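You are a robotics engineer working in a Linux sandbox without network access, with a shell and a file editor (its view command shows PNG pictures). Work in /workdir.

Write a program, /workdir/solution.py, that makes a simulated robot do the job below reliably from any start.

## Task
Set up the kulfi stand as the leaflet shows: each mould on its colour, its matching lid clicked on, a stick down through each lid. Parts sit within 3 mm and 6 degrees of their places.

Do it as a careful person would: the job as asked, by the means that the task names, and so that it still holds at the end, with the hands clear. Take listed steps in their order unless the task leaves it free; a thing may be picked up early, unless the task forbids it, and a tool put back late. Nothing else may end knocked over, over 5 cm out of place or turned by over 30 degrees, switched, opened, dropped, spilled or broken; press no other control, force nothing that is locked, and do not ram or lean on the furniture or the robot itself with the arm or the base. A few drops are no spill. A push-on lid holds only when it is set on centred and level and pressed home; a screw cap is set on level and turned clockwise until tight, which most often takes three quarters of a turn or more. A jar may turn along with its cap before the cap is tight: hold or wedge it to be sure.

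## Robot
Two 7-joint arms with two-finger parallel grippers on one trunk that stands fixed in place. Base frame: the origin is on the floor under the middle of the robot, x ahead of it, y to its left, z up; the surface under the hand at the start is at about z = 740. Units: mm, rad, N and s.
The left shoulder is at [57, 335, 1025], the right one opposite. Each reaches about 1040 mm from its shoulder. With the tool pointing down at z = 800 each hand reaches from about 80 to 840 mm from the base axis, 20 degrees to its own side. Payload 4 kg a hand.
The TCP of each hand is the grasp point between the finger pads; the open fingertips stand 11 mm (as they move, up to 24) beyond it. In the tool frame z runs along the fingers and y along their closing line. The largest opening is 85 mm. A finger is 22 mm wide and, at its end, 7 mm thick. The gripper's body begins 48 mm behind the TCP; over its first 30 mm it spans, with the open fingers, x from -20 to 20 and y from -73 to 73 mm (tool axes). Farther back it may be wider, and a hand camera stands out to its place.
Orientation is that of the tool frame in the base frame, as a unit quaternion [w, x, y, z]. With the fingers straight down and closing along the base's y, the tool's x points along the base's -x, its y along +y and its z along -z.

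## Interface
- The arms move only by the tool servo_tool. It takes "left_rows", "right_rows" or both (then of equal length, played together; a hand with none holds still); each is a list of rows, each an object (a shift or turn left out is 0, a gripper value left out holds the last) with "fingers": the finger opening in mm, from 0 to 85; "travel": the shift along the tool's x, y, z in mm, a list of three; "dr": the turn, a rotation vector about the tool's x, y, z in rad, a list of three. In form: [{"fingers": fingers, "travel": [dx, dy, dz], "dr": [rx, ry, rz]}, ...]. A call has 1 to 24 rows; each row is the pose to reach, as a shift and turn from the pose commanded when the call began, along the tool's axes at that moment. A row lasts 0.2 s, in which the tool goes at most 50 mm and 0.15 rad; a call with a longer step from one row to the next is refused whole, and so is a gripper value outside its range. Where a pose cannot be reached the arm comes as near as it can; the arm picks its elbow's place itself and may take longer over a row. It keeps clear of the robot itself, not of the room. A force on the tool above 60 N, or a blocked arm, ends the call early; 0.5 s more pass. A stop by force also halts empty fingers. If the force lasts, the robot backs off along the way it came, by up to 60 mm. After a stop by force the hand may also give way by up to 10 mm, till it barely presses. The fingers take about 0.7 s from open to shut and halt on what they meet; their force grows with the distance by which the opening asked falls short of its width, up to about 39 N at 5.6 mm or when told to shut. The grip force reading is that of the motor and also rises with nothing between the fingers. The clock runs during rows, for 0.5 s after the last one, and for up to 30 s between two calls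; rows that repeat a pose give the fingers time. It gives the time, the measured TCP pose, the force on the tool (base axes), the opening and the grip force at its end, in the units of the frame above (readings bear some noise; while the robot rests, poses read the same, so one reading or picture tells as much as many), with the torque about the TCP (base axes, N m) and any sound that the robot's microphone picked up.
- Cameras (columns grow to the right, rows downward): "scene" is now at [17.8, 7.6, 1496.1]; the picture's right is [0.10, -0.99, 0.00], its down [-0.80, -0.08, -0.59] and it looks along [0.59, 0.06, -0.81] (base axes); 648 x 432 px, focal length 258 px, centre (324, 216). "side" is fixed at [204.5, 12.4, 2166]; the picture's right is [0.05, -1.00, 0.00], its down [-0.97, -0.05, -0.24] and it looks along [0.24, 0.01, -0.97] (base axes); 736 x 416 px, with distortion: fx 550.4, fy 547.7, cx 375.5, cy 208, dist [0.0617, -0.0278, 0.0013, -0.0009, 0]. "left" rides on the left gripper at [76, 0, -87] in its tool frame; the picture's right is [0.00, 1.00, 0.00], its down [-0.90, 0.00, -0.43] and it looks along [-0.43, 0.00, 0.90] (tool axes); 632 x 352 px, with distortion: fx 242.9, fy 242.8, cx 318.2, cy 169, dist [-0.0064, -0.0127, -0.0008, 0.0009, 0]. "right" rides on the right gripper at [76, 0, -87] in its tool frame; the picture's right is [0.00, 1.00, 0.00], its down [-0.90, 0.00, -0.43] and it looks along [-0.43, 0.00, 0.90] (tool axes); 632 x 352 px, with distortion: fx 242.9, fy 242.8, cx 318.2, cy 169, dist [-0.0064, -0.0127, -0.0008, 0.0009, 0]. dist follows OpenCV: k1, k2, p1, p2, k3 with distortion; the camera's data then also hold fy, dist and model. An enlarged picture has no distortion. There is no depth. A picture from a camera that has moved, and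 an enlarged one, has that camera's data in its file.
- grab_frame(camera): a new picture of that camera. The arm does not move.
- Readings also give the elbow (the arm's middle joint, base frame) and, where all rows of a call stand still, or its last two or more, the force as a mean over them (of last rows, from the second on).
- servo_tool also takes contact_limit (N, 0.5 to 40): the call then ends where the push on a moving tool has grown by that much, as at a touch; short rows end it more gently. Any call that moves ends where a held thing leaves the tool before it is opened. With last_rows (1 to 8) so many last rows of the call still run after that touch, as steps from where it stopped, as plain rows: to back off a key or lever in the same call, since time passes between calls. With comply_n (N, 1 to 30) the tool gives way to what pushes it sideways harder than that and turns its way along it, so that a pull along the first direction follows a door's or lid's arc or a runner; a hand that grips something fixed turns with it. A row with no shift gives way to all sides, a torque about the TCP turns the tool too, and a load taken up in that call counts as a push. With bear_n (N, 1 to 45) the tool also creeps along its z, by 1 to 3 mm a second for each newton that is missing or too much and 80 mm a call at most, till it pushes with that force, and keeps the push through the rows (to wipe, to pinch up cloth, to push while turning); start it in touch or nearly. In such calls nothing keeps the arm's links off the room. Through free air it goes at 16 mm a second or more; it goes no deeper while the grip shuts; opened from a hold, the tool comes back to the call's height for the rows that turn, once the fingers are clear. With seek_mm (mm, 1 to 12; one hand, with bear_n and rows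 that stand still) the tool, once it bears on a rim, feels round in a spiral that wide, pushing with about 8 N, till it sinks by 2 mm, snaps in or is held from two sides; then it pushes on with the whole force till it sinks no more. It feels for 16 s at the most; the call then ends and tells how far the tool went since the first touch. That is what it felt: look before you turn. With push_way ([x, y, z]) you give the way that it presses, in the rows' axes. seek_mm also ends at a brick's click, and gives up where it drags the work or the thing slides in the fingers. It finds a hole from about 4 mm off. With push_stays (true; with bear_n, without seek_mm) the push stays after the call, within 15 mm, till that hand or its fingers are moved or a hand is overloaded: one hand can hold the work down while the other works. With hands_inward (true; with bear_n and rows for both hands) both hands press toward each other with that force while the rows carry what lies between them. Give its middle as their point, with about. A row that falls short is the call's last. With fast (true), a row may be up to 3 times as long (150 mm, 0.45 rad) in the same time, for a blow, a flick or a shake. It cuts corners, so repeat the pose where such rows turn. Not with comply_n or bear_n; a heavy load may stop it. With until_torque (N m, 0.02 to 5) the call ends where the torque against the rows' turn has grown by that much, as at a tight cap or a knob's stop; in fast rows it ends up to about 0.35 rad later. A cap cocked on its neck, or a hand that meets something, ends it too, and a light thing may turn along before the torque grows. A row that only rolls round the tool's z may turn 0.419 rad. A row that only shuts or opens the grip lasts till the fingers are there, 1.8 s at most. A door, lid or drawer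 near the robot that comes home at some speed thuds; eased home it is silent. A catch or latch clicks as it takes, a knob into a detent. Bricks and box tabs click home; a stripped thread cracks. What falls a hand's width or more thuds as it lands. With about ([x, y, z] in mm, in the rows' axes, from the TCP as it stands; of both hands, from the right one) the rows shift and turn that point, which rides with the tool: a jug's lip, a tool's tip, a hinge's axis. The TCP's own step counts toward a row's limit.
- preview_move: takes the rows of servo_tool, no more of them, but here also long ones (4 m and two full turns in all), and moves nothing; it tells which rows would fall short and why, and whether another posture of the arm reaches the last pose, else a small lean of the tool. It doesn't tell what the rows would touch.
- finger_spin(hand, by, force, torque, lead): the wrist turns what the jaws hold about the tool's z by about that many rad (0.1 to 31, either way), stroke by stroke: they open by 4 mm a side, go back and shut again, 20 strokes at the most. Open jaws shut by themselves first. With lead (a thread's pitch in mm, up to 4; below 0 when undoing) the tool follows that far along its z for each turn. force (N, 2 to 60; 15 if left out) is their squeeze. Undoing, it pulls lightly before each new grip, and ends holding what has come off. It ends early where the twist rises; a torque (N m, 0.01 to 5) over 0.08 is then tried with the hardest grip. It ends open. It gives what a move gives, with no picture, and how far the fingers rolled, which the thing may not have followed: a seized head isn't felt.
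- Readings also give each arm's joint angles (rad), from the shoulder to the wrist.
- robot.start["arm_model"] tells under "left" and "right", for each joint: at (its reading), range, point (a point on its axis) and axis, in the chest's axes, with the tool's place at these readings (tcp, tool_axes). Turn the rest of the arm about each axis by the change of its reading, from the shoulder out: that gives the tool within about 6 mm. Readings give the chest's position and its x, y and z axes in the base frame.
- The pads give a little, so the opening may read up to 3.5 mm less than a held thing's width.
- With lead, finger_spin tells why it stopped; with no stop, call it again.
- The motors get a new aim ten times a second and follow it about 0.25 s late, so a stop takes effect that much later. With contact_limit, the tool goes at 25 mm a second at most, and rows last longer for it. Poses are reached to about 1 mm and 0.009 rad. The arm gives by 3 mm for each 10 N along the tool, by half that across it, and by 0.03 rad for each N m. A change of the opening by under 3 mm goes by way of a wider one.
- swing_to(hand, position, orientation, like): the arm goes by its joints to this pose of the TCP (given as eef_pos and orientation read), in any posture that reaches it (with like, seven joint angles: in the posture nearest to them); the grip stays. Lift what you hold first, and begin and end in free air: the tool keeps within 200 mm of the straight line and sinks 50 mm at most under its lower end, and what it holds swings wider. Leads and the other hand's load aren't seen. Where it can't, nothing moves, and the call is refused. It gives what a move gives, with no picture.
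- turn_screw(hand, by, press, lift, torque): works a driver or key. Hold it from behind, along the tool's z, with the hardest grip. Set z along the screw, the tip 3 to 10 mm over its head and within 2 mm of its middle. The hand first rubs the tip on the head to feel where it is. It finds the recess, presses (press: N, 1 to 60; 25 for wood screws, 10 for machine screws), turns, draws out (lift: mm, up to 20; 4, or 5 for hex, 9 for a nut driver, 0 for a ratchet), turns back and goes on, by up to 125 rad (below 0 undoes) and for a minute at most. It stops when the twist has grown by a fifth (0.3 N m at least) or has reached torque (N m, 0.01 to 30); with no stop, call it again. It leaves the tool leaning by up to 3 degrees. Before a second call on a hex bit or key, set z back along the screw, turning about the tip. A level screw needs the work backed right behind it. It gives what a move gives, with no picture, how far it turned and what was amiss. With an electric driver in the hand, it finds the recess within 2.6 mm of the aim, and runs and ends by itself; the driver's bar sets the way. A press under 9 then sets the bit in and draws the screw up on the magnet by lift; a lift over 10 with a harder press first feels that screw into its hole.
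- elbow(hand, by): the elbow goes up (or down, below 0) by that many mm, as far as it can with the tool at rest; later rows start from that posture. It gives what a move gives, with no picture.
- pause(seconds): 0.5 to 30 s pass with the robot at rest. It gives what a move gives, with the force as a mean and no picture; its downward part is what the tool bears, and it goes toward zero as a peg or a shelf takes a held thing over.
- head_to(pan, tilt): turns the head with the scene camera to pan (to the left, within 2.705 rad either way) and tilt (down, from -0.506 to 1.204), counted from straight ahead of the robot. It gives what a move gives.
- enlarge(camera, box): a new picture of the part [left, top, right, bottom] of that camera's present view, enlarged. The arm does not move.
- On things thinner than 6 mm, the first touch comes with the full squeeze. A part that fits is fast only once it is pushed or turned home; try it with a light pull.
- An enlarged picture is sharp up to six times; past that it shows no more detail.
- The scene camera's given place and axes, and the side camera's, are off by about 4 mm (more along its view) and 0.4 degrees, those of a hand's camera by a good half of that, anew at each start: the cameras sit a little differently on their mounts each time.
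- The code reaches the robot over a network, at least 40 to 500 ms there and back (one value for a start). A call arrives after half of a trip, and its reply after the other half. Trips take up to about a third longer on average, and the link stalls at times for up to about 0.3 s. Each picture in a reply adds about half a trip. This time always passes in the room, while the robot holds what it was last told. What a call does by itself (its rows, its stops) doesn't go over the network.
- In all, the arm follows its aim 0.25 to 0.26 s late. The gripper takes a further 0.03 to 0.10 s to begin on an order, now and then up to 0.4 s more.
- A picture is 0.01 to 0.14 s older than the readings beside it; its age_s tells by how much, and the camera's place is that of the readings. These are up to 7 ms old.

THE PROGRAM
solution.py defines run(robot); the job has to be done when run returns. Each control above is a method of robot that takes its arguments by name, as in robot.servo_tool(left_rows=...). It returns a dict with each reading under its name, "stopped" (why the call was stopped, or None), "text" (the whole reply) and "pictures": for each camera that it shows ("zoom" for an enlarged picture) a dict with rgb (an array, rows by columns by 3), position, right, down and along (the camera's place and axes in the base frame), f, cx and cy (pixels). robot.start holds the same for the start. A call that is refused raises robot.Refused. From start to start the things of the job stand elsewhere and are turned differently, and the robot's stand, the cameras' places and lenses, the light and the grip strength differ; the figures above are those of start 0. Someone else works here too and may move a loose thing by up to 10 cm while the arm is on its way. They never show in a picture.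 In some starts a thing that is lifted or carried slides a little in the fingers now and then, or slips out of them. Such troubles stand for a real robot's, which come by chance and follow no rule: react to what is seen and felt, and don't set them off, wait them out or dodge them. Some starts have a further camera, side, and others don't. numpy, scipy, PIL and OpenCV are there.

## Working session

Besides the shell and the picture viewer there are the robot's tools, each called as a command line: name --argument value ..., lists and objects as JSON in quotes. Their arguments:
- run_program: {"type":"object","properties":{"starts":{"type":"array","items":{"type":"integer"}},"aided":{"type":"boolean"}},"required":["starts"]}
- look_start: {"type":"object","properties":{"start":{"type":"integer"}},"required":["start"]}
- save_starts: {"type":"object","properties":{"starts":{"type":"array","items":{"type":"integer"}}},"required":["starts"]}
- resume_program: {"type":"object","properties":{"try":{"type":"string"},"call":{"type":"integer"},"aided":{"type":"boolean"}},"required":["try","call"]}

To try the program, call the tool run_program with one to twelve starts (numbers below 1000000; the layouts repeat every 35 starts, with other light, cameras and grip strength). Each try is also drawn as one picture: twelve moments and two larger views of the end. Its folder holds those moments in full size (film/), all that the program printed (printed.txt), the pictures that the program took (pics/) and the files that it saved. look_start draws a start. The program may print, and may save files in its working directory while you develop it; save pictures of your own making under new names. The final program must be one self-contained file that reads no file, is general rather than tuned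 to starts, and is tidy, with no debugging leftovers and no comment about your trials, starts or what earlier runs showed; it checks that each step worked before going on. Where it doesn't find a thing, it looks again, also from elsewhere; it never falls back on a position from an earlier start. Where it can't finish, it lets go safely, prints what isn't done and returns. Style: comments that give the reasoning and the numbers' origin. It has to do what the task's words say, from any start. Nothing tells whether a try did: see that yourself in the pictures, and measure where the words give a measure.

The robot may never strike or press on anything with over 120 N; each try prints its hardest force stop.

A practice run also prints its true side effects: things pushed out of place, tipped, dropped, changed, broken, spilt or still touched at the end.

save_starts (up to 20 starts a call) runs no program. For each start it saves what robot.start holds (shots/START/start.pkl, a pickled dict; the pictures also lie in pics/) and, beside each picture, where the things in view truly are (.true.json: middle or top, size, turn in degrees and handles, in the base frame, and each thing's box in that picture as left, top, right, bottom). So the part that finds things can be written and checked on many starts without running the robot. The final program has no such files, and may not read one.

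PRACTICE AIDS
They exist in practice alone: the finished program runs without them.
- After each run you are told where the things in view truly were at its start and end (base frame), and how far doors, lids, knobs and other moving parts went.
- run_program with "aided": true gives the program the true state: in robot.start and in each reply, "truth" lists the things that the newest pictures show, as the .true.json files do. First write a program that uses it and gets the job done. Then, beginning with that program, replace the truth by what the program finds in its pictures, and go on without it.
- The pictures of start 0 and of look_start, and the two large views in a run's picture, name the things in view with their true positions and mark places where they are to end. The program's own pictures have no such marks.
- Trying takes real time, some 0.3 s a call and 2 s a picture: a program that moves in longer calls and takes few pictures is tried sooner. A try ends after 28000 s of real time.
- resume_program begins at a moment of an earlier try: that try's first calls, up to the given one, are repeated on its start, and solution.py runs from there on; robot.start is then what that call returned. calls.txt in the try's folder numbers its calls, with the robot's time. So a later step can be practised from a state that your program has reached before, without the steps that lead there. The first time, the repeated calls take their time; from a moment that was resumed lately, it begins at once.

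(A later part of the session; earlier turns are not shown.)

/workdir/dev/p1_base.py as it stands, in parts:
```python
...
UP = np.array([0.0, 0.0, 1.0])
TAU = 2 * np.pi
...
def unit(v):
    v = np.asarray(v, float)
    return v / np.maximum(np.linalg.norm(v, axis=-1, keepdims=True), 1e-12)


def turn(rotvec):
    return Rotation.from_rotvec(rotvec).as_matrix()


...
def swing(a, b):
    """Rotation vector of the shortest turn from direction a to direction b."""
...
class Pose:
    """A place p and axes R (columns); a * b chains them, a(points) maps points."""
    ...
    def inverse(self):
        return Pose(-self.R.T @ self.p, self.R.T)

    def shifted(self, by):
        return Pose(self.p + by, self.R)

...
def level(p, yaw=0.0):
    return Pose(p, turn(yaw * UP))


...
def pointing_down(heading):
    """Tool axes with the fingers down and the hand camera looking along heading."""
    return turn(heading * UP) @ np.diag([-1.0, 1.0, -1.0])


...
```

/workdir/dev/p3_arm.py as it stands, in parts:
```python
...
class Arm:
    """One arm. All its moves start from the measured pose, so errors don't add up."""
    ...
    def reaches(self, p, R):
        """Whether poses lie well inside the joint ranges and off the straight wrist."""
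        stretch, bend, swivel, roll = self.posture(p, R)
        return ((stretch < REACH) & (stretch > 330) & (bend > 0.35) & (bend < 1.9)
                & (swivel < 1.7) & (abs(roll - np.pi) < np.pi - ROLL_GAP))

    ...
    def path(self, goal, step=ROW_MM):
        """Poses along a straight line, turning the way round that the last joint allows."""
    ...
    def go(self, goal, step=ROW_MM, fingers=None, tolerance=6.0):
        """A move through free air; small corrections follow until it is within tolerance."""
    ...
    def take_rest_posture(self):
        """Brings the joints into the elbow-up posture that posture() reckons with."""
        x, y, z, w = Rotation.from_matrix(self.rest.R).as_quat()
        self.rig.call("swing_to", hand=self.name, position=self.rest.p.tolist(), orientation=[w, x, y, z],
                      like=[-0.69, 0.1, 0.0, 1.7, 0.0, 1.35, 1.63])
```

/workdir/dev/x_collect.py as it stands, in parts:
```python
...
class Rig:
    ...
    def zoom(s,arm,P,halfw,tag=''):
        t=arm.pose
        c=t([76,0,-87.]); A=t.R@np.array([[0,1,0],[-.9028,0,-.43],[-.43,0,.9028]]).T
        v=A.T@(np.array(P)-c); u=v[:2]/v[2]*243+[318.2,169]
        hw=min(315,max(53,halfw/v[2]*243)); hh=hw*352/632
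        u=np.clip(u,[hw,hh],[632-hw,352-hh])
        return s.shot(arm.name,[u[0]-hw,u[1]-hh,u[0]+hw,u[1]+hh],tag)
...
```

View /tmp/a.png

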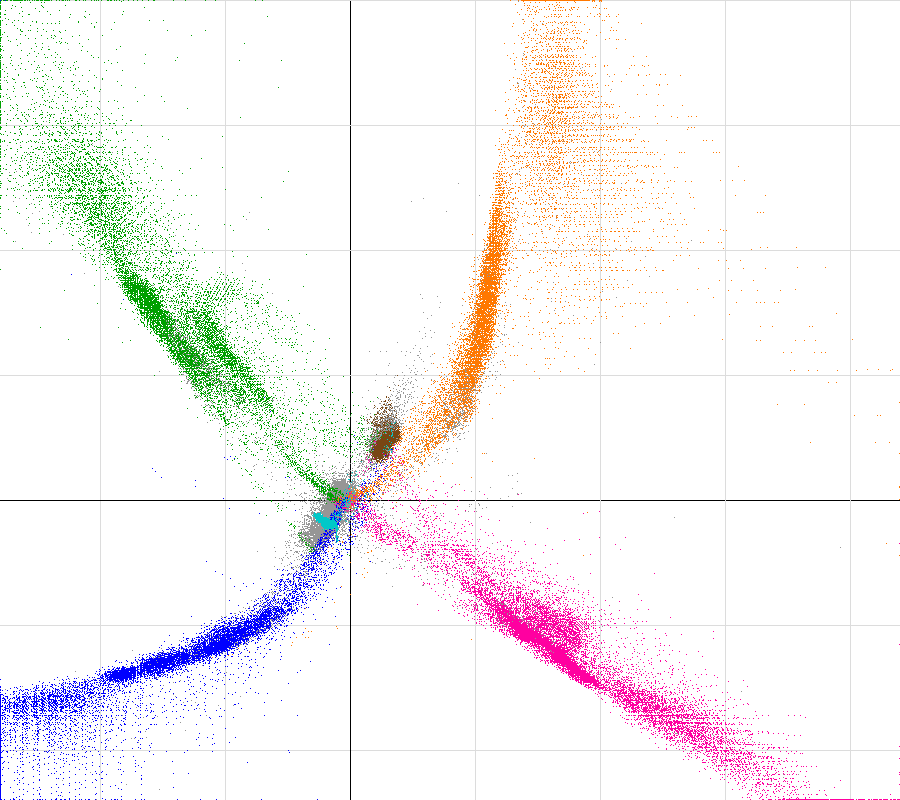

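```bash
cd /workdir/dev; cat > p2_vision.py <<'EOF'


# ---------------------------------------------------------------------------
# Pictures
# ---------------------------------------------------------------------------

def ramp(x, low, high):
    return np.clip((x - low) / (high - low), 0, 1)


def chroma(rgb):
    """log(R/G) and log(G/B): the same in light and shade; a colour cast only shifts them."""
    log = np.log(np.asarray(rgb, np.float32) + 4)
    return log[..., 0] - log[..., 1], log[..., 1] - log[..., 2]


# How much a pixel looks like each material, from its chroma less that of the table.
# Typical values: orange (0.6, 0.9), pink (0.9, -0.6), green (-0.8, 0.8), blue (-0.8, -0.7),
# wood (0.14, 0.23), bamboo (0.03, 0.3), white (-0.1, -0.09); gloss pales them toward (0, 0).
MATERIALS = {
    "orange": lambda a, b: ramp(a - 0.1 * b, 0.18, 0.3) * ramp(b, -0.02, 0.08),
    "pink": lambda a, b: ramp(a - b, 0.2, 0.45) * ramp(-b, 0.0, 0.1) * ramp(a, 0.0, 0.12),
    "green": lambda a, b: ramp(b - a, 0.25, 0.5) * ramp(-a, 0.06, 0.18) * ramp(b, 0.0, 0.1),
    "blue": lambda a, b: ramp(-a - b, 0.4, 0.65) * ramp(-b, 0.2, 0.32) * ramp(-a, 0.05, 0.15),
    "wood": lambda a, b: ramp(a + b, 0.14, 0.26) * ramp(a, 0.03, 0.08) * ramp(-a, -0.34, -0.26) * ramp(b, 0.05, 0.12),
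    "bamboo": lambda a, b: ramp(b - 1.7 * a, 0.08, 0.18) * ramp(b, 0.08, 0.16) * ramp(a, -0.16, -0.08),
    "white": lambda a, b: ramp(-a - b, 0.06, 0.14) * ramp(a, -0.27, -0.2) * ramp(b, -0.28, -0.2) * ramp(-b, -0.02, 0.04),
}


class Camera:
    """What has been learnt about a camera: its mounting error and its colour cast."""

    def __init__(self):
        self.error = np.zeros(6)   # shift (mm) and turn (rad) in the camera's own axes
        self.table = None          # chroma of the table top


class View:
    """A picture with its camera's place. Pixel k spans k to k + 1."""

    def __init__(self, picture, camera):
        self.camera = camera
        self.rgb = np.asarray(picture["rgb"], np.float32)
        self.size = np.array(self.rgb.shape[1::-1], float)
        u, _, v = np.linalg.svd(np.array([picture["right"], picture["down"], picture["along"]], float).T)
        self.given = Pose(picture["position"], u @ v)
        self.f = np.array([picture["f"], picture.get("fy", picture["f"])], float)
        self.centre = np.array([picture["cx"], picture["cy"]], float)
        self.dist = picture.get("dist")
        self.hidden = np.zeros(self.rgb.shape[:2], np.uint8)   # pixels that tell nothing
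        self._maps = {}

    def place(self, error=None):
        error = self.camera.error if error is None else error
        return self.given * Pose(error[:3], turn(error[3:]))

    @property
    def eye(self):
        return self.place().p

    def project(self, points, error=None):
        place = self.place(error)
        v = (np.asarray(points, float) - place.p) @ place.R
        xy = v[..., :2] / np.maximum(v[..., 2:], 5.0)
        if self.dist is not None:
            k1, k2, p1, p2, k3 = self.dist
            x, y = np.clip(xy[..., 0], -2, 2), np.clip(xy[..., 1], -2, 2)
            r2 = np.minimum(x * x + y * y, 2.5)
            radial = r2 * (k1 + r2 * (k2 + r2 * k3))
            xy = xy + np.stack([x * radial + 2 * p1 * x * y + p2 * (r2 + 2 * x * x),
                                y * radial + 2 * p2 * x * y + p1 * (r2 + 2 * y * y)], -1)
        return xy * self.f + self.centre

    def scale(self, points):
        """Pixels a millimetre at these points."""
        place = self.place()
        return self.f[0] / np.maximum((np.asarray(points) - place.p) @ place.axis, 5.0)

    def shade(self, material):
        if material not in self._maps:
            smooth = cv2.GaussianBlur(self.rgb, (0, 0), 0.8)
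            a, b = chroma(smooth)
            like = MATERIALS[material](a - self.camera.table[0], b - self.camera.table[1])
            # The chroma of near-black pixels (the gripper) is noise.
            floor = (45, 60) if material == "white" else (14, 24) if material in COLOURS else (35, 50)
            self._maps[material] = like * ramp(smooth.max(-1), *floor)
        return self._maps[material]

    def read(self, image, uv, outside):
        """Nearest-pixel values; `outside` stands for what is hidden or out of the picture."""
        ij = np.floor(np.clip(uv, -1, self.size)).astype(int)
        inside = ((ij >= 0) & (ij < self.size)).all(-1)
        ij = np.clip(ij, 0, self.size.astype(int) - 1)
        i, j = ij[..., 1], ij[..., 0]
        return np.where(inside & (self.hidden[i, j] == 0), image[i, j], outside)

    def sees(self, points):
        return self.read(np.ones_like(self.hidden), self.project(points), 0) > 0

    def paint(self, image, points, value, grow=0.0):
        """Fills the outline of a convex body, grown by so many mm."""
        hull = cv2.convexHull(np.clip(self.project(points) - 0.5, -4000, 4000).round().astype(np.int32))
        cv2.fillConvexPoly(image, hull, value)
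        if grow:
            width = int(min(200, 2 * grow * self.scale(np.mean(points, 0)))) + 1
            cv2.polylines(image, [hull], True, value, width)


# ---------------------------------------------------------------------------
# Shapes: what outline a thing makes in a picture
# ---------------------------------------------------------------------------

def circle(radius, z, x=0.0, n=48, phase=0.0):
    t = (np.arange(n) + phase) * TAU / n
    return np.stack([x + radius * np.cos(t), radius * np.sin(t), np.full(n, float(z))], 1)


def box(x, y, z):
    return np.array([[i, j, k] for i in x for j in y for k in z], float)


def rectangle(x, y, z):
    return np.array([[x[0], y[0], z], [x[1], y[0], z], [x[1], y[1], z], [x[0], y[1], z]], float)


def walk(corners, spacing):
    """Evenly spaced points round a closed polygon, with its direction at each."""
    sides = np.roll(corners, -1, 0) - corners
    lengths = np.linalg.norm(sides, axis=1)
    ends = np.cumsum(lengths)
    n = max(12, int(ends[-1] / spacing))
    s = (np.arange(n) + 0.5) * ends[-1] / n
    k = np.searchsorted(ends, s)
    return corners[k] + sides[k] * (1 - (ends[k] - s) / lengths[k])[:, None], unit(sides[k])


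def flatten(points, eye, toward):
    """Central projection from the eye onto a plane across the line of sight."""
    v = (points - eye) @ turn(swing(UP, unit(toward - eye)))
    return (1000 * v[:, :2] / np.maximum(v[:, 2:], 1.0)).astype(np.float32)


def rim(corners, eye, spacing, middle=None):
    """Points on a closed line, and for each the way across the line of sight that leads outward."""
    points, tangents = walk(corners, spacing)
    middle = corners.mean(0) if middle is None else middle
    out = unit(np.cross(tangents, points - eye))
    return points, out * np.sign(((points - middle) * out).sum(1))[:, None]


def silhouette(body, eye, spacing):
    order = cv2.convexHull(flatten(body, eye, body.mean(0)), returnPoints=False)[:, 0]
    return rim(body[order], eye, spacing, body.mean(0))


def covered(points, body, eye):
    """Which points lie, as seen from the eye, within the outline of a convex body."""
    middle = body.mean(0)
    hull = cv2.convexHull(flatten(body, eye, middle))
    return np.array([cv2.pointPolygonTest(hull, (float(u), float(v)), False) > 0
                     for u, v in flatten(points, eye, middle)], bool)


class Edge:
    """Points of a thing (own frame) that show as an edge, with the way out of the material.

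    A crease is an edge within the material, told by shading alone."""

    def __init__(self, material, points, out, keep=slice(None), crease=False):
        self.material, self.points, self.out, self.crease = material, points[keep], out[keep], crease


class Shape:
    """bodies: convex parts; core: points within the material; middle: what it turns about in a fit."""
    spacing = 2.5

    def edges(self, eye):
        return [Edge(self.material, *silhouette(self.bodies[0], eye, self.spacing))]

    def cores(self):
        return [(self.material, self.core)]


class Mould(Shape):
    def __init__(self, colour):
        self.material, self.middle = colour, np.array([0, 0, MOULD_H / 2])
        self.bodies = [np.r_[circle(MOULD_FOOT_R, 0), circle(MOULD_R, MOULD_H)]]
        self.core = np.concatenate([circle(0.7 * mould_radius(z), z, n=8) for z in (6, 22, 38, 54, 68, 82)])

    def edges(self, eye):
        edges = super().edges(eye)
        if eye[2] > MOULD_H:
            edges.append(Edge(self.material, *rim(circle(MOULD_MOUTH_R, MOULD_H), eye, 2.5), crease=True))
        return edges


class Lid(Shape):
    spacing = 2.0

    def __init__(self, colour):
        self.material, self.middle = colour, np.array([0, 0, LID_H / 2])
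        self.bodies = [np.r_[circle(LID_R, 0), circle(LID_R, LID_H)],
                       np.r_[circle(COLLAR_R, LID_H), circle(COLLAR_R, COLLAR_TOP)]]
        self.core = np.r_[circle(21, LID_H / 2, n=16), circle(12, LID_H / 2, n=10)]

    def edges(self, eye):
        points, out = silhouette(self.bodies[0], eye, self.spacing)
        edges = [Edge(self.material, points, out, ~covered(points, self.bodies[1], eye))]
        if eye[2] > COLLAR_TOP:
            edges.append(Edge(self.material, *rim(circle(COLLAR_MOUTH_R, COLLAR_TOP), eye, 1.0), crease=True))
            edges.append(Edge(self.material, *rim(circle(COLLAR_R, COLLAR_TOP), eye, 2.0), crease=True))
        return edges


class Stick(Shape):
    """Only the length above `sunk` shows; the rest is in a socket or a mould."""
    material, spacing = "bamboo", 1.5

    def __init__(self, sunk=0.0):
        self.sunk, self.middle = sunk, np.array([0, 0, (sunk + STICK_LENGTH) / 2])
        self.bodies = [np.r_[circle(STICK_R, sunk, n=24), circle(STICK_R, STICK_LENGTH, n=24)]]
        self.core = np.linspace(sunk + 2, STICK_LENGTH - 2, 30)[:, None] * UP

    def edges(self, eye):
        points, out = silhouette(self.bodies[0], eye, self.spacing)
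        return [Edge(self.material, points, out, points[:, 2] > (self.sunk + 2 if self.sunk else -1))]


class Holder(Shape):
    """Origin in the middle of the plate, x along it. Both faces are alike."""
    material, spacing, middle = "white", 4.0, np.zeros(3)
    bodies = [box((-HOLDER_L, HOLDER_L), (-HOLDER_W, HOLDER_W), (-HOLDER_T, HOLDER_T))]
    core = np.r_[box((0, -62, 62, -120, 120), (0, -12, 12), (0,)), box(np.arange(-140, 141, 28), (-24, 24), (0,))]

    def edges(self, eye):
        edges = super().edges(eye)
        near = HOLDER_T * np.sign(eye[2])
        for x, radius in [(x, HOLE_R) for x in SEATS] + [(x, PIN_HOLE_R) for x in (-POST_X, POST_X)]:
            top, bottom = circle(radius, near, x), circle(radius, -near, x)
            # One sees through a hole only where its upper and its lower rim overlap.
            points, out = rim(top, eye, 2.5)
            through = covered(points, bottom, eye)
            edges += [Edge("white", points, -out, through), Edge("white", points, -out, ~through, crease=True)]
            points, out = rim(bottom, eye, 2.5)
            edges.append(Edge("white", points, -out, covered(points, top, eye)))
        return edges


class Stand(Shape):
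    """Origin in the middle of the plate's top, x from orange to blue. It is known by its stripes."""
    middle = np.zeros(3)
    bodies = [box((-STAND_L, STAND_L), (-STAND_W, STAND_W), (-STAND_T, 0))]

    def edges(self, eye):
        edges = []
        for colour, x in zip(COLOURS, SEATS):
            points, out = rim(rectangle((x - STRIPE_W, x + STRIPE_W), (-STRIPE_L, STRIPE_L), 0), eye, 3.0)
            # The ring on each stripe reaches its sides and spoils the edge there.
            ring = np.r_[circle(RING_R + 2, 0, x, 16), circle(RING_R + 2, RING_H, x, 16)]
            edges.append(Edge(colour, points, out, ~covered(points, ring, eye)))
        return edges

    def cores(self):
        return [(colour, box((x, x - 13, x + 13), (0, -36, 36, -25, 25), (0,))) for colour, x in zip(COLOURS, SEATS)]


class Board(Shape):
    """Origin in the middle of its top, y along it."""
    material, spacing, middle = "wood", 8.0, np.zeros(3)
    bodies = [box((-BOARD_W, BOARD_W), (-BOARD_L, BOARD_L), (-BOARD_T, 0))]
    core = box((0, -80, 80, -20, 20, -50, 50), (0, -145, 145, -100, 100, -50, 50), (0,))


class Leaflet(Shape):
    """Origin in the middle of its foot, x toward its back."""
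    material, spacing, middle = "white", 12.0, np.zeros(3)
    bodies = [np.r_[box((0, 3), (-LEAFLET_W, LEAFLET_W), (0,)),
                    box((LEAFLET_BACK, LEAFLET_BACK + 3), (-LEAFLET_W, LEAFLET_W), (LEAFLET_H,))]]
    core = np.array([[LEAFLET_BACK * t, y, LEAFLET_H * t] for t in (0.08, 0.3, 0.5, 0.7, 0.95)
                     for y in np.linspace(-200, 200, 11)])


# ---------------------------------------------------------------------------
# Finding shapes in pictures
# ---------------------------------------------------------------------------

def hunt(shape, view, rests, area, grid, halo, shades=None):
    """Tries each way of resting at each place of area = (x0, x1, y0, y1).

    A place scores by its material within the outline, less that just outside it.
    Gives (score, pose) of each way and tile of the area, the best first."""
    shades = shades or {material: view.shade(material) for material, _ in shape.cores()}
    x, y = np.meshgrid(np.arange(area[0], area[1], grid), np.arange(area[2], area[3], grid))
    places = np.stack([x.ravel(), y.ravel(), 0 * x.ravel()], 1)
    found, worth = [], {}
    for rest in rests:
        # Only places with some of the material near the thing's middle are worth a score.
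        height = round(float(rest(shape.middle)[2]))
        if height not in worth:
            reach = int(2 * shape.slack * view.scale(places.mean(0) + height * UP)) + 1
            near = cv2.dilate(np.max(list(shades.values()), 0), np.ones((reach, reach), np.uint8))
            worth[height] = places[view.read(near, view.project(places + height * UP), 0) > 0.5]
        spots = worth[height] - rest(shape.middle) * [1, 1, 0]
        tiles = (spots[:, 0] // 160) * 100 + spots[:, 1] // 160
        for tile in np.unique(tiles):
            at = spots[tiles == tile]
            score = np.zeros(len(at))
            for material, core in shape.cores():
                score += view.read(shades[material], view.project(at[:, None] + rest(core)), 0.3).mean(1)
            score /= len(shape.cores())
            best = np.argsort(-score)[:max(30, len(at) // 4)]
            at, score = at[best], score[best]
            outline = [e for e in shape.edges(rest.shifted(at[0]).inverse()(view.eye)) if not e.crease]
            total = sum(len(e.points) for e in outline)
            for e in outline:
                if len(e.points):
                    around = rest((e.points + halo * e.out)[::max(1, total // 60)])
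                    spill = view.read(shades[e.material], view.project(at[:, None] + around), 0.2)
                    score -= spill.mean(1) * len(e.points) / total
            found.append((float(score.max()), rest.shifted(at[score.argmax()])))
    return sorted(found, key=lambda item: -item[0])


def match_edges(shape, pose, view, reach, creases):
    """Looks across each edge, up to `reach` mm either way, for the step in the picture.

    Gives the visible points, their normals in the picture, where the step is, and which had one."""
    edges = [e for e in shape.edges(pose.inverse()(view.eye)) if len(e.points) and (creases or not e.crease)]
    matches = []
    for material, crease in sorted({(e.material, e.crease) for e in edges}):
        group = [e for e in edges if (e.material, e.crease) == (material, crease)]
        points, out = np.concatenate([e.points for e in group]), np.concatenate([e.out for e in group])
        seen = view.sees(pose(points))
        if not seen.any():
            continue
        points, out = points[seen], out[seen]
        uv = view.project(pose(points))
        ahead = view.project(pose(points + 0.2 * np.cross(out, unit(points - pose.inverse()(view.eye))))) - uv
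        normal = unit(ahead[:, ::-1] * [1, -1])
        normal *= np.sign(((view.project(pose(points + 0.2 * out)) - uv) * normal).sum(1))[:, None]
        limit = np.clip(reach * view.scale(pose(points)), 1.5, 90)
        steps = np.arange(-np.ceil(limit.max()) - 4, np.ceil(limit.max()) + 4.1, 0.5)
        lines = uv[:, None] + steps[:, None] * normal[:, None]
        at = [lines[..., 1] - 0.5, lines[..., 0] - 0.5]
        colour = np.stack([map_coordinates(view.rgb[..., c], at, order=1, mode="nearest") for c in range(3)], -1)
        contrast = (2 * np.linalg.norm(gaussian_filter1d(colour, 1.8, axis=1, order=1), axis=-1)
                    / (gaussian_filter1d(colour.mean(-1), 4, axis=1) + 25))
        like = map_coordinates(view.shade(material), at, order=1, mode="nearest")
        inner, outer = np.roll(like, 5, 1), np.roll(like, -5, 1)   # 2.5 pixels to either side
        weight = np.maximum(inner, outer) if crease else inner * (1 - 0.75 * outer)
        peak = (contrast >= np.roll(contrast, 1, 1)) & (contrast >= np.roll(contrast, -1, 1))
        score = (np.sqrt(contrast) * weight * peak * (abs(steps) <= limit[:, None])
                 * view.read(np.ones_like(view.hidden), lines, 0) * (1 - 0.3 * (steps / limit[:, None]) ** 2))
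        row, k = np.arange(len(points)), np.clip(score.argmax(1), 1, len(steps) - 2)
        a, b, c = (contrast[row, k + d] for d in (-1, 0, 1))
        offset = steps[k] + 0.25 * np.clip((a - c) / np.minimum(a - 2 * b + c, -1e-9), -1, 1)
        good = (score[row, k] > 0.035) & (b > 0.012)
        matches.append((points, normal, uv + offset[:, None] * normal, good, np.full(len(points), crease)))
    return [np.concatenate(column) for column in zip(*matches)] if matches else None


class Fit:
    """pose, and how far the pictures bear it out: the share of its visible outline that was
    found (support), the share of its core in the right material (fill), the points seen."""

    def __init__(self, pose, support=0.0, fill=0.0, seen=0):
        self.pose, self.support, self.fill, self.seen = pose, support, fill, seen

    def good(self, support=0.55, fill=0.6):
        return self.support >= support and self.fill >= fill and self.seen >= 20


FREE = (30, 30, 30, 0.5, 0.5, 0.5)
FLAT = (30, 30, 0.02, 1e-4, 1e-4, 0.5)   # lying level at a known height


def fit(shape, guess, views, reaches, slack=FREE, axes=np.eye(3), calibrate=None):
    """Moves the shape until its edges lie on those of the pictures, with ever shorter reaches.

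    slack: how far it may be off the guess (mm, rad) along and about `axes`.
    calibrate: (camera, slack) if that camera's mounting error is to be fitted too."""
    middle = guess(shape.middle)
    sigma = np.r_[slack, calibrate[1] if calibrate else []]
    error0 = calibrate[0].error.copy() if calibrate else None
    x = np.zeros(len(sigma))

    def pose_at(x):
        spin = turn(axes @ x[3:6])
        return Pose(middle + axes @ x[:3] + spin @ (guess.p - middle), spin @ guess.R)

    def misfit(x, matches):
        pose = pose_at(x)
        errors = [error0 + x[6:] if calibrate and view.camera is calibrate[0] else None for view, _ in matches]
        return np.concatenate([((view.project(pose(m[0]), error) - m[2]) * m[1]).sum(1)
                               for (view, m), error in zip(matches, errors)])

    for reach in reaches:
        pose = pose_at(x)
        matches = [(view, match_edges(shape, pose, view, reach, reach <= 1.6)) for view in views]
        matches = [(view, m) for view, m in matches if m]
        if not matches:
            return Fit(guess)
        good = np.concatenate([m[3] for _, m in matches])
        scale = np.concatenate([view.scale(pose(m[0])) for view, m in matches])
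        noise = np.maximum(0.25 * reach * scale, 0.5)   # pixels
        # Neighbouring points err together, so all of them count like some forty.
        share = min(1.0, 40 * len(matches) / max(1, good.sum()))
        for _ in range(5):
            r = misfit(x, matches)
            nudge = np.tile([1e-2] * 3 + [1e-4] * 3, len(x) // 6)
            J = np.stack([(misfit(x + d, matches) - r) / d.sum() for d in np.diag(nudge)], 1)
            w = share * good / noise ** 2 / (1 + (r / noise) ** 2) ** 1.5
            x = x - np.linalg.solve(J.T @ (J * w[:, None]) + np.diag(sigma ** -2.0), J.T @ (w * r) + x / sigma ** 2)
        if calibrate:
            calibrate[0].error = error0 + x[6:]
    pose = pose_at(x)
    outline = ~np.concatenate([m[4] for _, m in matches])
    close = good & (abs(misfit(x, matches)) < np.maximum(0.5 * scale, 1.2))
    filled = np.concatenate([view.read(view.shade(material), view.project(pose(core)), np.nan)
                             for view in views for material, core in shape.cores()])
    filled = filled[np.isfinite(filled)]
    return Fit(pose, close[outline].mean() if outline.any() else 0.0,
               filled.mean() if len(filled) else 0.0, int(outline.sum()))
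EOF
cat > p1b_dims.py <<'EOF'


# ---------------------------------------------------------------------------
# The set's dimensions (mm), measured in calibrated close-ups. Lengths and
# widths of plates (_L, _W) are halves, counted from the middle.
# ---------------------------------------------------------------------------

TABLE = 740.0
COLOURS = ("orange", "green", "pink", "blue")   # in their order along the stand
SEATS = (-93.0, -31.0, 31.0, 93.0)
STAND_L, STAND_W, STAND_T = 148.0, 45.0, 8.0
STRIPE_L, STRIPE_W = 43.0, 19.75
RING_R, RING_H = 19.0, 6.0
POST_X, POST_R, POST_H, PIN_TOP = 133.0, 9.0, 48.0, 63.0
HOLDER_L, HOLDER_W, HOLDER_T = 146.0, 28.0, 4.0
HOLE_R, PIN_HOLE_R = 20.5, 5.0
MOULD_H, MOULD_R, MOULD_FOOT_R, MOULD_MOUTH_R = 85.0, 22.0, 12.0, 20.5
LID_R, LID_H, COLLAR_R, COLLAR_MOUTH_R, COLLAR_TOP = 25.5, 12.0, 8.0, 5.6, 21.0
STICK_R, STICK_LENGTH = 3.0, 135.0
BOARD_W, BOARD_L, BOARD_T = 90.0, 155.0, 10.0
SOCKET_H = 28.0
LEAFLET_W, LEAFLET_H, LEAFLET_BACK = 210.0, 265.0, 130.0


def mould_radius(z):
    return MOULD_FOOT_R + (MOULD_R - MOULD_FOOT_R) * z / MOULD_H
EOF
cat > lib.py <<'EOF'
import glob,pickle,os
_d=os.path.dirname(os.path.abspath(__file__))
exec(''.join(open(os.path.join(_d,f)).read() for f in ['p1_base.py','p1b_dims.py','p2_vision.py','p3_arm.py']))
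np.set_printoptions(precision=2,suppress=True,linewidth=190)
def load(f):
    T,S=pickle.load(open(f,'rb')); cams={c:Camera() for c in('scene','left','right')}
    for c in cams:
        px=np.concatenate([p['rgb'].reshape(-1,3)[::7] for p in S if p['cam']==c and 'dist' not in p and p['tag'] in('survey','stand')][(c=='scene'):])
        a,b=chroma(px); cams[c].table=np.array([np.median(a),np.median(b)])
    V=[]
    for p in S:
        v=View(p,cams[p['cam']]); v.tag=p['tag']; v.cam=p['cam']; v.tool=p.get('tool'); V.append(v)
    return T,V,cams
def draw(v,items,s=1):
    im=cv2.resize(v.rgb.astype(np.uint8),None,fx=s,fy=s,interpolation=cv2.INTER_CUBIC)
    for shape,pose in items:
        for e in shape.edges(pose.inverse()(v.eye)):
            for u in v.project(pose(e.points)):
                if abs(u).max()<5000: cv2.circle(im,(int((u[0]*s-.5)*16),int((u[1]*s-.5)*16)),12,(0,255,255) if e.crease else (255,255,0),-1,cv2.LINE_AA,4)
    return im
def sheet(ims,cols,out='/tmp/a.png',s=1):
    h=max(i.shape[0] for i in ims); w=max(i.shape[1] for i in ims); M=np.zeros((h*(-(-len(ims)//cols)),w*cols,3),np.uint8)
    for k,i in enumerate(ims):
        if i.ndim==2: i=np.dstack([i*255]*3)
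        M[k//cols*h:k//cols*h+i.shape[0],k%cols*w:k%cols*w+i.shape[1]]=i
    cv2.imwrite(out,cv2.resize(M,None,fx=s,fy=s,interpolation=cv2.INTER_AREA)[...,::-1])
SETS=sorted(glob.glob(_d+'/../runs/00[67]*/shots.pkl'))
def thing(T,n): return [t for t in T if n in t['name']]
EOF
cat > t1.py <<'EOF'
from lib import *
import time
out={}
for f in SETS:
    T,V,cams=load(f); t=thing(T,'stand')[0]
    g=level([*t['centre'][:2],748],np.radians(t['yaw']))
    print(f[-22:],t['centre'],t['yaw'])
    for c in('left','right'):
        vs=[v for v in V if v.cam==c and v.tag=='stand']
        t0=time.time()
        r=fit(Stand(),g,vs,(6,4,2,1,1),(10,10,3,1e-4,1e-4,.1),calibrate=(cams[c],(3,3,3,.006,.006,.006)))
        print('  ',c,r.pose.p,round(np.degrees(r.pose.yaw),2),round(r.support,2),round(r.fill,2),cams[c].error*[1,1,1,1e3,1e3,1e3],round(time.time()-t0,1))
    out[f]=({c:cams[c].error for c in cams},r.pose)
pickle.dump(out,open('/tmp/cal.pkl','wb'))
EOF
python3 t1.py
```

```text
s/006_start1/shots.pkl [575.0, 0.0, 775.0] -90.0
   left [574.03   0.98 751.05] -90.07 0.93 1.0 [ 0.27  1.07  3.8  -0.44 -2.45 -1.87] 0.3
   right [574.85   0.49 750.7 ] -90.0 0.97 1.0 [-0.48  0.75 -5.86 -1.99 -0.99 -0.49] 0.3
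/007_start10/shots.pkl [575.0, 150.0, 775.0] -90.0
   left [573.77 150.74 750.51] -90.17 0.97 1.0 [-2.84  0.52 -0.32 -1.26 -0.73  1.09] 0.2
   right [574.24 150.08 751.32] -90.03 0.96 1.0 [-1.49 -1.38 -1.89 -0.53  1.15  1.6 ] 0.2
/007_start13/shots.pkl [625.0, 100.0, 775.0] -90.0
   left [624.96 100.89 751.27] -89.81 0.99 1.0 [ 1.06 -0.6   0.75 -2.03 -0.35  0.66] 0.2
   right [624.36 100.28 749.13] -89.99 0.96 1.0 [ 0.73 -1.97  1.94 -0.12 -3.53 -1.88] 0.2
/007_start17/shots.pkl [625.0, 0.0, 775.0] -90.0
   left [624.52  -0.67 750.38] -90.28 0.97 1.0 [-0.88  1.2  -4.58 -2.72 -0.33  1.27] 0.2
   right [625.12   0.   747.79] -90.05 0.95 1.0 [ 0.06 -1.02 -1.15 -3.55 -3.22 -1.5 ] 0.2
s/007_start4/shots.pkl [575.0, 50.0, 775.0] -90.0
   left [575.18  50.9  751.05] -89.76 0.94 1.0 [ 0.21 -0.31  2.43 -2.44  0.02 -1.68] 0.2
   right [574.62  51.05 752.5 ] -90.09 0.97 1.0 [ 0.36 -0.37 -0.42  0.58  1.5  -3.33] 0.2
s/007_start5/shots.pkl [542.0, 100.0, 775.0] 4.0
   left [543.13 100.24 749.51] 3.63 0.92 1.0 [ 1.25  2.76  1.17 -2.75 -2.48 -1.35] 0.2
   right [542.43 100.96 750.22] 4.02 0.93 1.0 [-0.43 -1.52  1.61  2.77  0.87  2.05] 0.2
s/007_start9/shots.pkl [575.0, -50.0, 775.0] -90.0
   left [575.63 -49.92 750.3 ] -89.68 0.94 1.0 [ 0.02 -2.87  3.28  0.25 -1.97 -1.85] 0.2
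   right [575.21 -49.62 752.  ] -90.04 0.93 1.0 [-0.83  0.62  1.92  0.85  2.79  1.93] 0.2
```

```bash
cd /workdir/dev; cat >> lib.py <<'EOF'
def resid(shape,pose,views,reach=1.0,creases=True):
    P=[];R=[];C=[]
    for v in views:
        m=match_edges(shape,pose,v,reach,creases)
        if not m: continue
        r=((m[2]-v.project(pose(m[0])))*m[1]).sum(1)/v.scale(pose(m[0]))
        P.append(m[0][m[3]]);R.append(r[m[3]]);C.append(m[4][m[3]])
    return np.concatenate(P),np.concatenate(R),np.concatenate(C)
EOF
cat > t2.py <<'EOF'
from lib import *
import lib
lib.STRIPE_L=float(os.environ.get('SL',43)); lib.STRIPE_W=float(os.environ.get('SW',19.75))
A=[];out={}
for f in SETS:
    T,V,cams=load(f); t=thing(T,'stand')[0]
    g=level([*t['centre'][:2],750.4],np.radians(t['yaw']))
    for c in('left','right'):
        vs=[v for v in V if v.cam==c and v.tag=='stand']
        r=fit(Stand(),g,vs,(6,4,2,1,1),(10,10,.01,1e-4,1e-4,.1),calibrate=(cams[c],(3,3,3,.006,.006,.006)))
        P,R,_=resid(Stand(),r.pose,vs); end=abs(P[:,1])>lib.STRIPE_L-.01
        print(f[-18:-10],c,r.pose.p-g.p,round(np.degrees(r.pose.yaw),2),'end %.2f side %.2f'%(np.median(R[end]),np.median(R[~end])),'pitch %.2f'%(np.polyfit(P[~end,0],R[~end]*np.sign((P[~end,0]+124)%62-31),1)[0]*62),[ (fit(Stand(),r.pose,[v],(1,1),FLAT).pose.p-r.pose.p)[:2] for v in vs])
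    out[f]=({c:cams[c].error for c in cams},r.pose)
pickle.dump(out,open('/tmp/cal.pkl','wb'))
ims=[draw(v,[(Stand(),r.pose)],1.5) for v in vs[:2]]
sheet(ims,2)
EOF
python3 t2.py
```

```text
6_start1 left [-0.95  0.98  0.  ] -90.11 end 0.13 side 0.05 pitch 0.01 [array([-0.25, -0.01]), array([0.01, 0.02]), array([ 0.12, -0.02])]
6_start1 right [-0.11  0.49  0.  ] -90.0 end -0.04 side 0.08 pitch 0.00 [array([-0.  , -0.04]), array([0.14, 0.03]), array([-0.12,  0.01])]
_start10 left [-1.22  0.74  0.  ] -90.17 end 0.16 side 0.17 pitch -0.05 [array([-0.06, -0.  ]), array([0.05, 0.03]), array([-0.02, -0.03])]
_start10 right [-0.53  0.12  0.  ] -90.06 end -0.18 side -0.02 pitch 0.03 [array([ 0.07, -0.07]), array([0.2 , 0.07]), array([-0.23,  0.  ])]
_start13 left [0.04 0.89 0.  ] -89.8 end 0.13 side 0.10 pitch -0.01 [array([-0.  ,  0.05]), array([ 0.31, -0.03]), array([-0.1 , -0.02])]
_start13 right [-0.86  0.23 -0.  ] -89.97 end 0.18 side 0.02 pitch -0.00 [array([-0.09,  0.04]), array([-0.4 , -0.03]), array([ 0.2, -0. ])]
_start17 left [-0.5  -0.67  0.  ] -90.29 end 0.15 side 0.15 pitch -0.05 [array([-0.09,  0.  ]), array([0.07, 0.03]), array([ 0.09, -0.03])]
_start17 right [0.24 0.01 0.  ] -90.04 end -0.07 side 0.08 pitch 0.00 [array([ 0.05, -0.08]), array([0.31, 0.09]), array([-0.26, -0.  ])]
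7_start4 left [0.39 0.9  0.  ] -89.69 end 0.07 side 0.03 pitch 0.02 [array([-0.6, -0. ]), array([-0.06,  0.01]), array([ 0.12, -0.02])]
7_start4 right [0.04 1.09 0.  ] -90.18 end -0.06 side 0.02 pitch 0.01 [array([ 0.78, -0.1 ]), array([0.49, 0.06]), array([-0.25,  0.01])]
7_start5 left [ 1.06  0.24 -0.  ] 3.59 end 0.19 side 0.07 pitch -0.01 [array([ 0.03, -0.29]), array([-0.01, -0.1 ]), array([-0.02,  0.38])]
7_start5 right [ 0.41  0.96 -0.  ] 4.01 end 0.14 side 0.05 pitch -0.02 [array([ 0.03, -0.04]), array([-0.02,  0.14]), array([-0.02, -0.11])]
7_start9 left [0.61 0.09 0.  ] -89.68 end -0.00 side 0.04 pitch 0.02 [array([-0.33, -0.02]), array([-0.16,  0.02]), array([ 0.1 , -0.01])]
7_start9 right [0.9 0.4 0. ] -89.94 end -0.06 side 0.04 pitch 0.01 [array([ 0.2 , -0.06]), array([0.04, 0.1 ]), array([-0.54, -0.04])]
```

View /tmp/a.png

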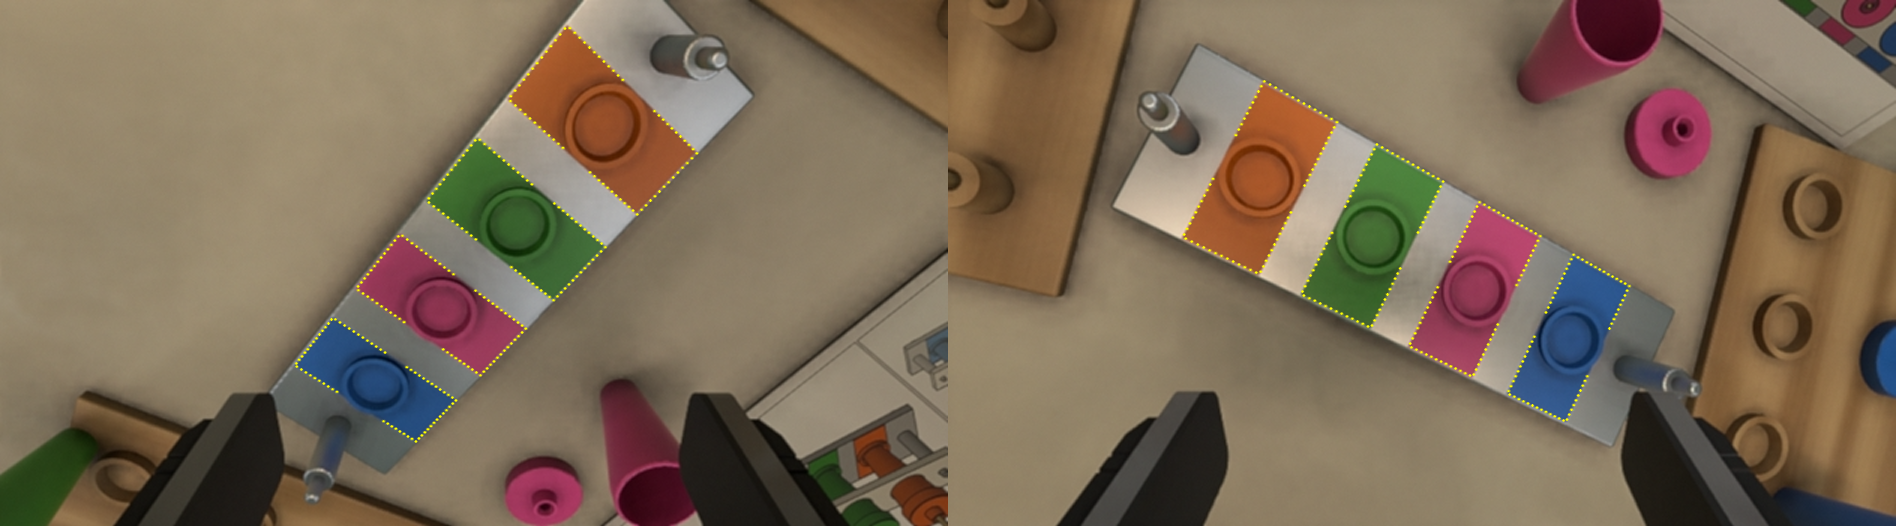

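```bash
cd /workdir/dev; cat > t3.py <<'EOF'
from lib import *
import lib
for kv in os.environ.get('D','').split():
    k,v=kv.split('='); setattr(lib,k,float(v))
cal=pickle.load(open('/tmp/cal.pkl','rb'))
T,V,cams=load(SETS[0])
for c in cams: cams[c].error=cal[SETS[0]][0][c]
S=pickle.load(open('../runs/004_start1/shots.pkl','rb'))
ims=[]
vs=[View(p,cams['right']) for p in S if p['tag']=='mould']; sh=Mould('green')
r=fit(sh,level([432,-321,740]),vs,(5,3,1.5,1,1),(9,9,9,.001,.001,.1)); P,R,C=resid(sh,r.pose,vs)
print('mould',r.pose.p,r.support,'top',np.median(R[(P[:,2]>84.9)&~C]),'mouth',np.median(R[C]),'foot',np.median(R[P[:,2]<.1]),'side',np.polyfit(P[(P[:,2]>.1)&(P[:,2]<84),2]/85,R[(P[:,2]>.1)&(P[:,2]<84)],1))
ims+=[draw(v,[(sh,r.pose)]) for v in vs]
vs=[View(p,cams['right']) for p in S if p['tag']=='lid']; sh=Lid('orange')
r=fit(sh,level([555,-418,740]),vs,(5,3,1.5,1,1),(9,9,9,.001,.001,.1)); P,R,C=resid(sh,r.pose,vs); rad=np.hypot(P[:,0],P[:,1])
print('lid',r.pose.p,r.support,'top',np.median(R[(P[:,2]>lib.LID_H-.1)&~C]),'bot',np.median(R[P[:,2]<.1]),'mouth',np.median(R[rad<7]),'collar',np.median(R[C&(rad>7)]))
ims+=[draw(v,[(sh,r.pose)]) for v in vs]
vs=[v for v in V if v.tag=='holder']; sh=Holder()
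r=fit(sh,level([605,323,754],np.radians(15)),vs,(6,3,1.5,1,1),(9,9,9,.001,.001,.1)); P,R,C=resid(sh,r.pose,vs,1.5)
ho=(abs(P[:,1])<25)&(abs(P[:,0])<118); pin=(abs(P[:,1])<10)&(abs(P[:,0])>120)&(abs(P[:,0])<144)
print('holder',r.pose.p,np.degrees(r.pose.yaw),r.support,'side',np.median(R[abs(P[:,1])>27.9]),'end',np.median(R[abs(P[:,0])>145.9]),'hole',np.median(R[ho]),'pin',np.median(R[pin]),'pinx',np.polyfit((abs(P[pin,0])-lib.POST_X)/lib.PIN_HOLE_R,R[pin],1))
ims+=[draw(v,[(sh,r.pose)]) for v in vs]
sheet(ims,3)
EOF
python3 t3.py
```

```text
mould [ 431.47 -320.93  738.15] 0.6197183098591549 top -0.35765365016508793 mouth -0.39624330889370096 foot -0.4826829085919478 side [ 0.57 -0.3 ]
lid [ 554.5  -417.59  738.92] 0.5946969696969697 top -0.32720718371194396 bot -0.37627313198601864 mouth 0.021237503803032295 collar -0.15806898181108414
holder [603.97 323.84 752.95] 14.430941543335539 0.7486865148861647 side 0.053240763534875404 end 0.05202314956359428 hole 0.17410309569922827 pin 0.48054256012975793 pinx [-0.02  0.43]
```

View /tmp/a.png

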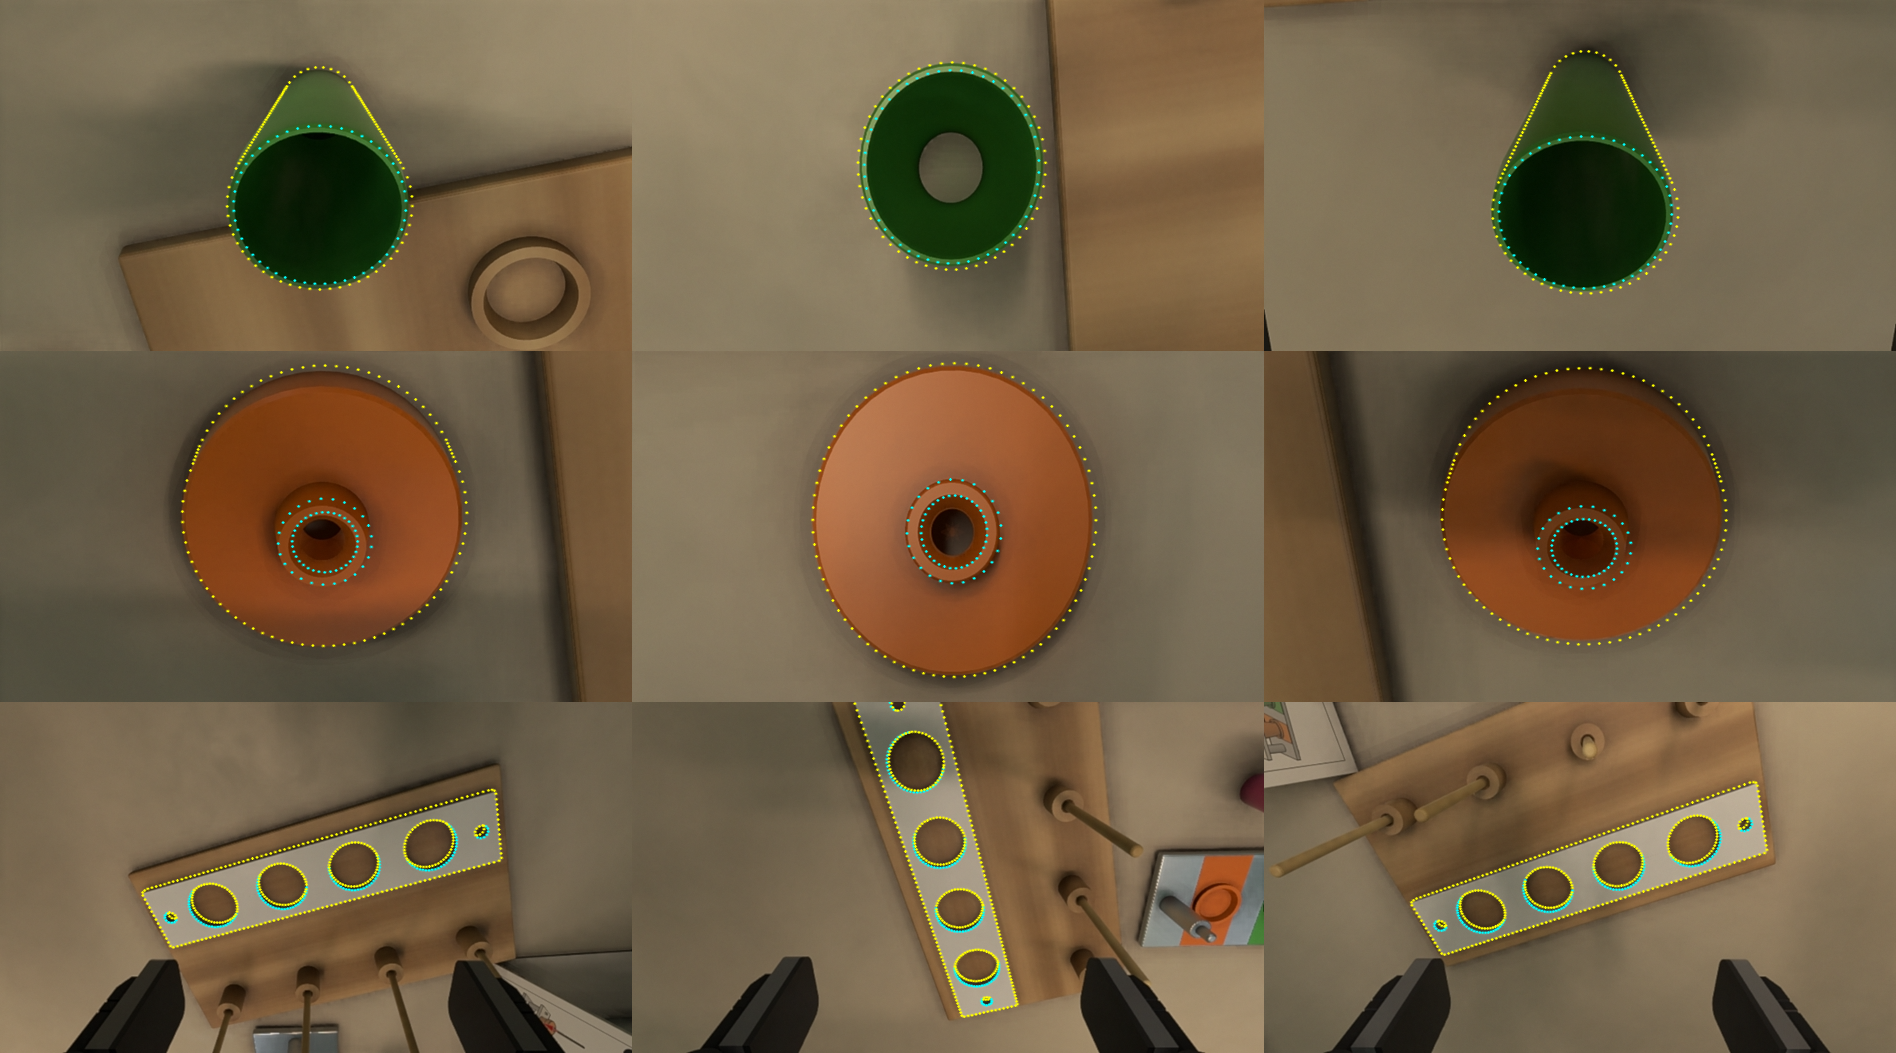

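```bash
cd /workdir/dev; cat > x_side.py <<'EOF'
exec_tail=None
def run(robot):
    g=Rig(robot); L,R=Arm(g,'left'),Arm(g,'right')
    for a in(L,R): a.take_rest_posture()
    def look(a,P,head,dist,tilt,hw,tag,below=0.0):
        P=np.array(P,float); Rr=pointing_down(head); Rr=turn(-tilt*turn(head*UP)@[0,1,0])@Rr
        ang=np.radians(25.5)+below
        t=Pose(P-Rr@[76-np.sin(ang)*dist,0,np.cos(ang)*dist-87],Rr)
        z=max(t.p[2],930)
        a.go(Pose([*a.pose.p[:2],z],a.pose.R)); a.go(Pose([*t.p[:2],z],t.R)); a.go(t)
        print(tag,t.p,a.reaches(t.p,t.R))
        g.zoom(a,P,hw,tag)
    for h in(2.3,-2.2+TAU): look(R,[432,-321,783],h,210,.7,100,'mould')
    for h in(1.57,2.6): look(R,[555,-418,750],h,170,.75,50,'lid')
    look(R,[575,-133,785],2.0-3.14,230,.6,75,'post') if 0 else None
    R.go(Pose([*R.pose.p[:2],980],R.pose.R)); R.go(R.rest)
    look(L,[575,133,785],-0.0+.25,230,.6,75,'post')
    g.zoom(L,[575,93,755],55,'ring'); g.zoom(L,[519,201,790],90,'socket')
    pickle.dump(g.shots,open('shots.pkl','wb'))
EOF
(cat p1_base.py p3_arm.py; sed '/^def run/,$d' x_collect.py; cat x_side.py) > ../solution.py
```

```text
(no output)
```

run_program --starts '[1]'

```text
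start 1: the program crashed; ended at 52 s after 20 calls; force stops 0; side effects: none; picture: runs/008_start1/film.png
truly, at the start (base frame, mm): kulfi stand middle [575.0, 0.0, 775.0], turned -90.0 degrees; white mould holder middle [605.0, 323.0, 754.0], turned 15.0 degrees; orange kulfi mould middle [471.0, -94.0, 782.0], turned 48.0 degrees; bamboo stick middle [519.0, 201.0, 817.0], turned -75.0 degrees; green kulfi mould middle [432.0, -321.0, 782.0], turned -48.0 degrees; bamboo stick middle [592.0, 220.0, 817.0], turned -75.0 degrees; pink kulfi mould middle [669.0, 81.0, 782.0], turned 6.0 degrees; bamboo stick middle [666.0, 239.0, 817.0], turned -76.0 degrees; blue kulfi mould middle [708.0, -82.0, 783.0], turned -107.0 degrees; bamboo stick middle [739.0, 258.0, 817.0], turned -75.0 degrees; orange mould lid middle [555.0, -418.0, 750.0], turned 121.0 degrees; green mould lid middle [727.0, -272.0, 760.0], turned -19.0 degrees; pink mould lid middle [815.0, -331.0, 750.0], turned 35.0 degrees; blue mould lid middle [654.0, -348.0, 760.0], turned 16.0 degrees; kulfi parts board middle [616.0, 280.0, 759.0], turned -75.0 degrees; kulfi parts board middle [615.0, -270.0, 749.0], turned -78.0 degrees
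truly, at the end (base frame, mm): kulfi stand middle [575.0, 0.0, 775.0], turned -90.0 degrees; white mould holder middle [605.0, 323.0, 754.0], turned 15.0 degrees; orange kulfi mould middle [471.0, -94.0, 782.0], turned 48.0 degrees; bamboo stick middle [519.0, 201.0, 817.0], turned -75.0 degrees; green kulfi mould middle [432.0, -321.0, 782.0], turned -48.0 degrees; bamboo stick middle [592.0, 220.0, 817.0], turned -75.0 degrees; pink kulfi mould middle [669.0, 81.0, 782.0], turned 6.0 degrees; bamboo stick middle [666.0, 239.0, 817.0], turned -76.0 degrees; blue kulfi mould middle [708.0, -82.0, 783.0], turned -107.0 degrees; bamboo stick middle [739.0, 258.0, 817.0], turned -75.0 degrees; orange mould lid middle [555.0, -418.0, 750.0], turned 121.0 degrees; green mould lid middle [727.0, -272.0, 760.0], turned -19.0 degrees; pink mould lid middle [815.0, -331.0, 750.0], turned 35.0 degrees; blue mould lid middle [654.0, -348.0, 760.0], turned 16.0 degrees; kulfi parts board middle [615.0, -270.0, 749.0], turned -78.0 degrees; cooker leaflet middle [320.0, 989.0, 1213.0], turned 0.0 degrees
mould [ 483.35608278 -378.47842844  852.14768633] True
mould [ 477.36124839 -258.68167108  852.14768633] True
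lid [ 554.96557526 -461.22939969  800.53056862] True
Traceback (most recent call last):
  File "solution.py", line 267, in run
    for h in(1.57,2.6): look(R,[555,-418,750],h,170,.75,50,'lid')
                        ~~~~^^^^^^^^^^^^^^^^^^^^^^^^^^^^^^^^^^^^^
  File "solution.py", line 263, in look
    a.go(Pose([*a.pose.p[:2],z],a.pose.R)); a.go(Pose([*t.p[:2],z],t.R)); a.go(t)
                                            ~~~~^^^^^^^^^^^^^^^^^^^^^^^^
  File "solution.py", line 219, in go
    raise Trouble(f"the {self.name} arm falls {off:.0f} mm short")
<run_path>.Trouble: the right arm falls 14 mm short
```

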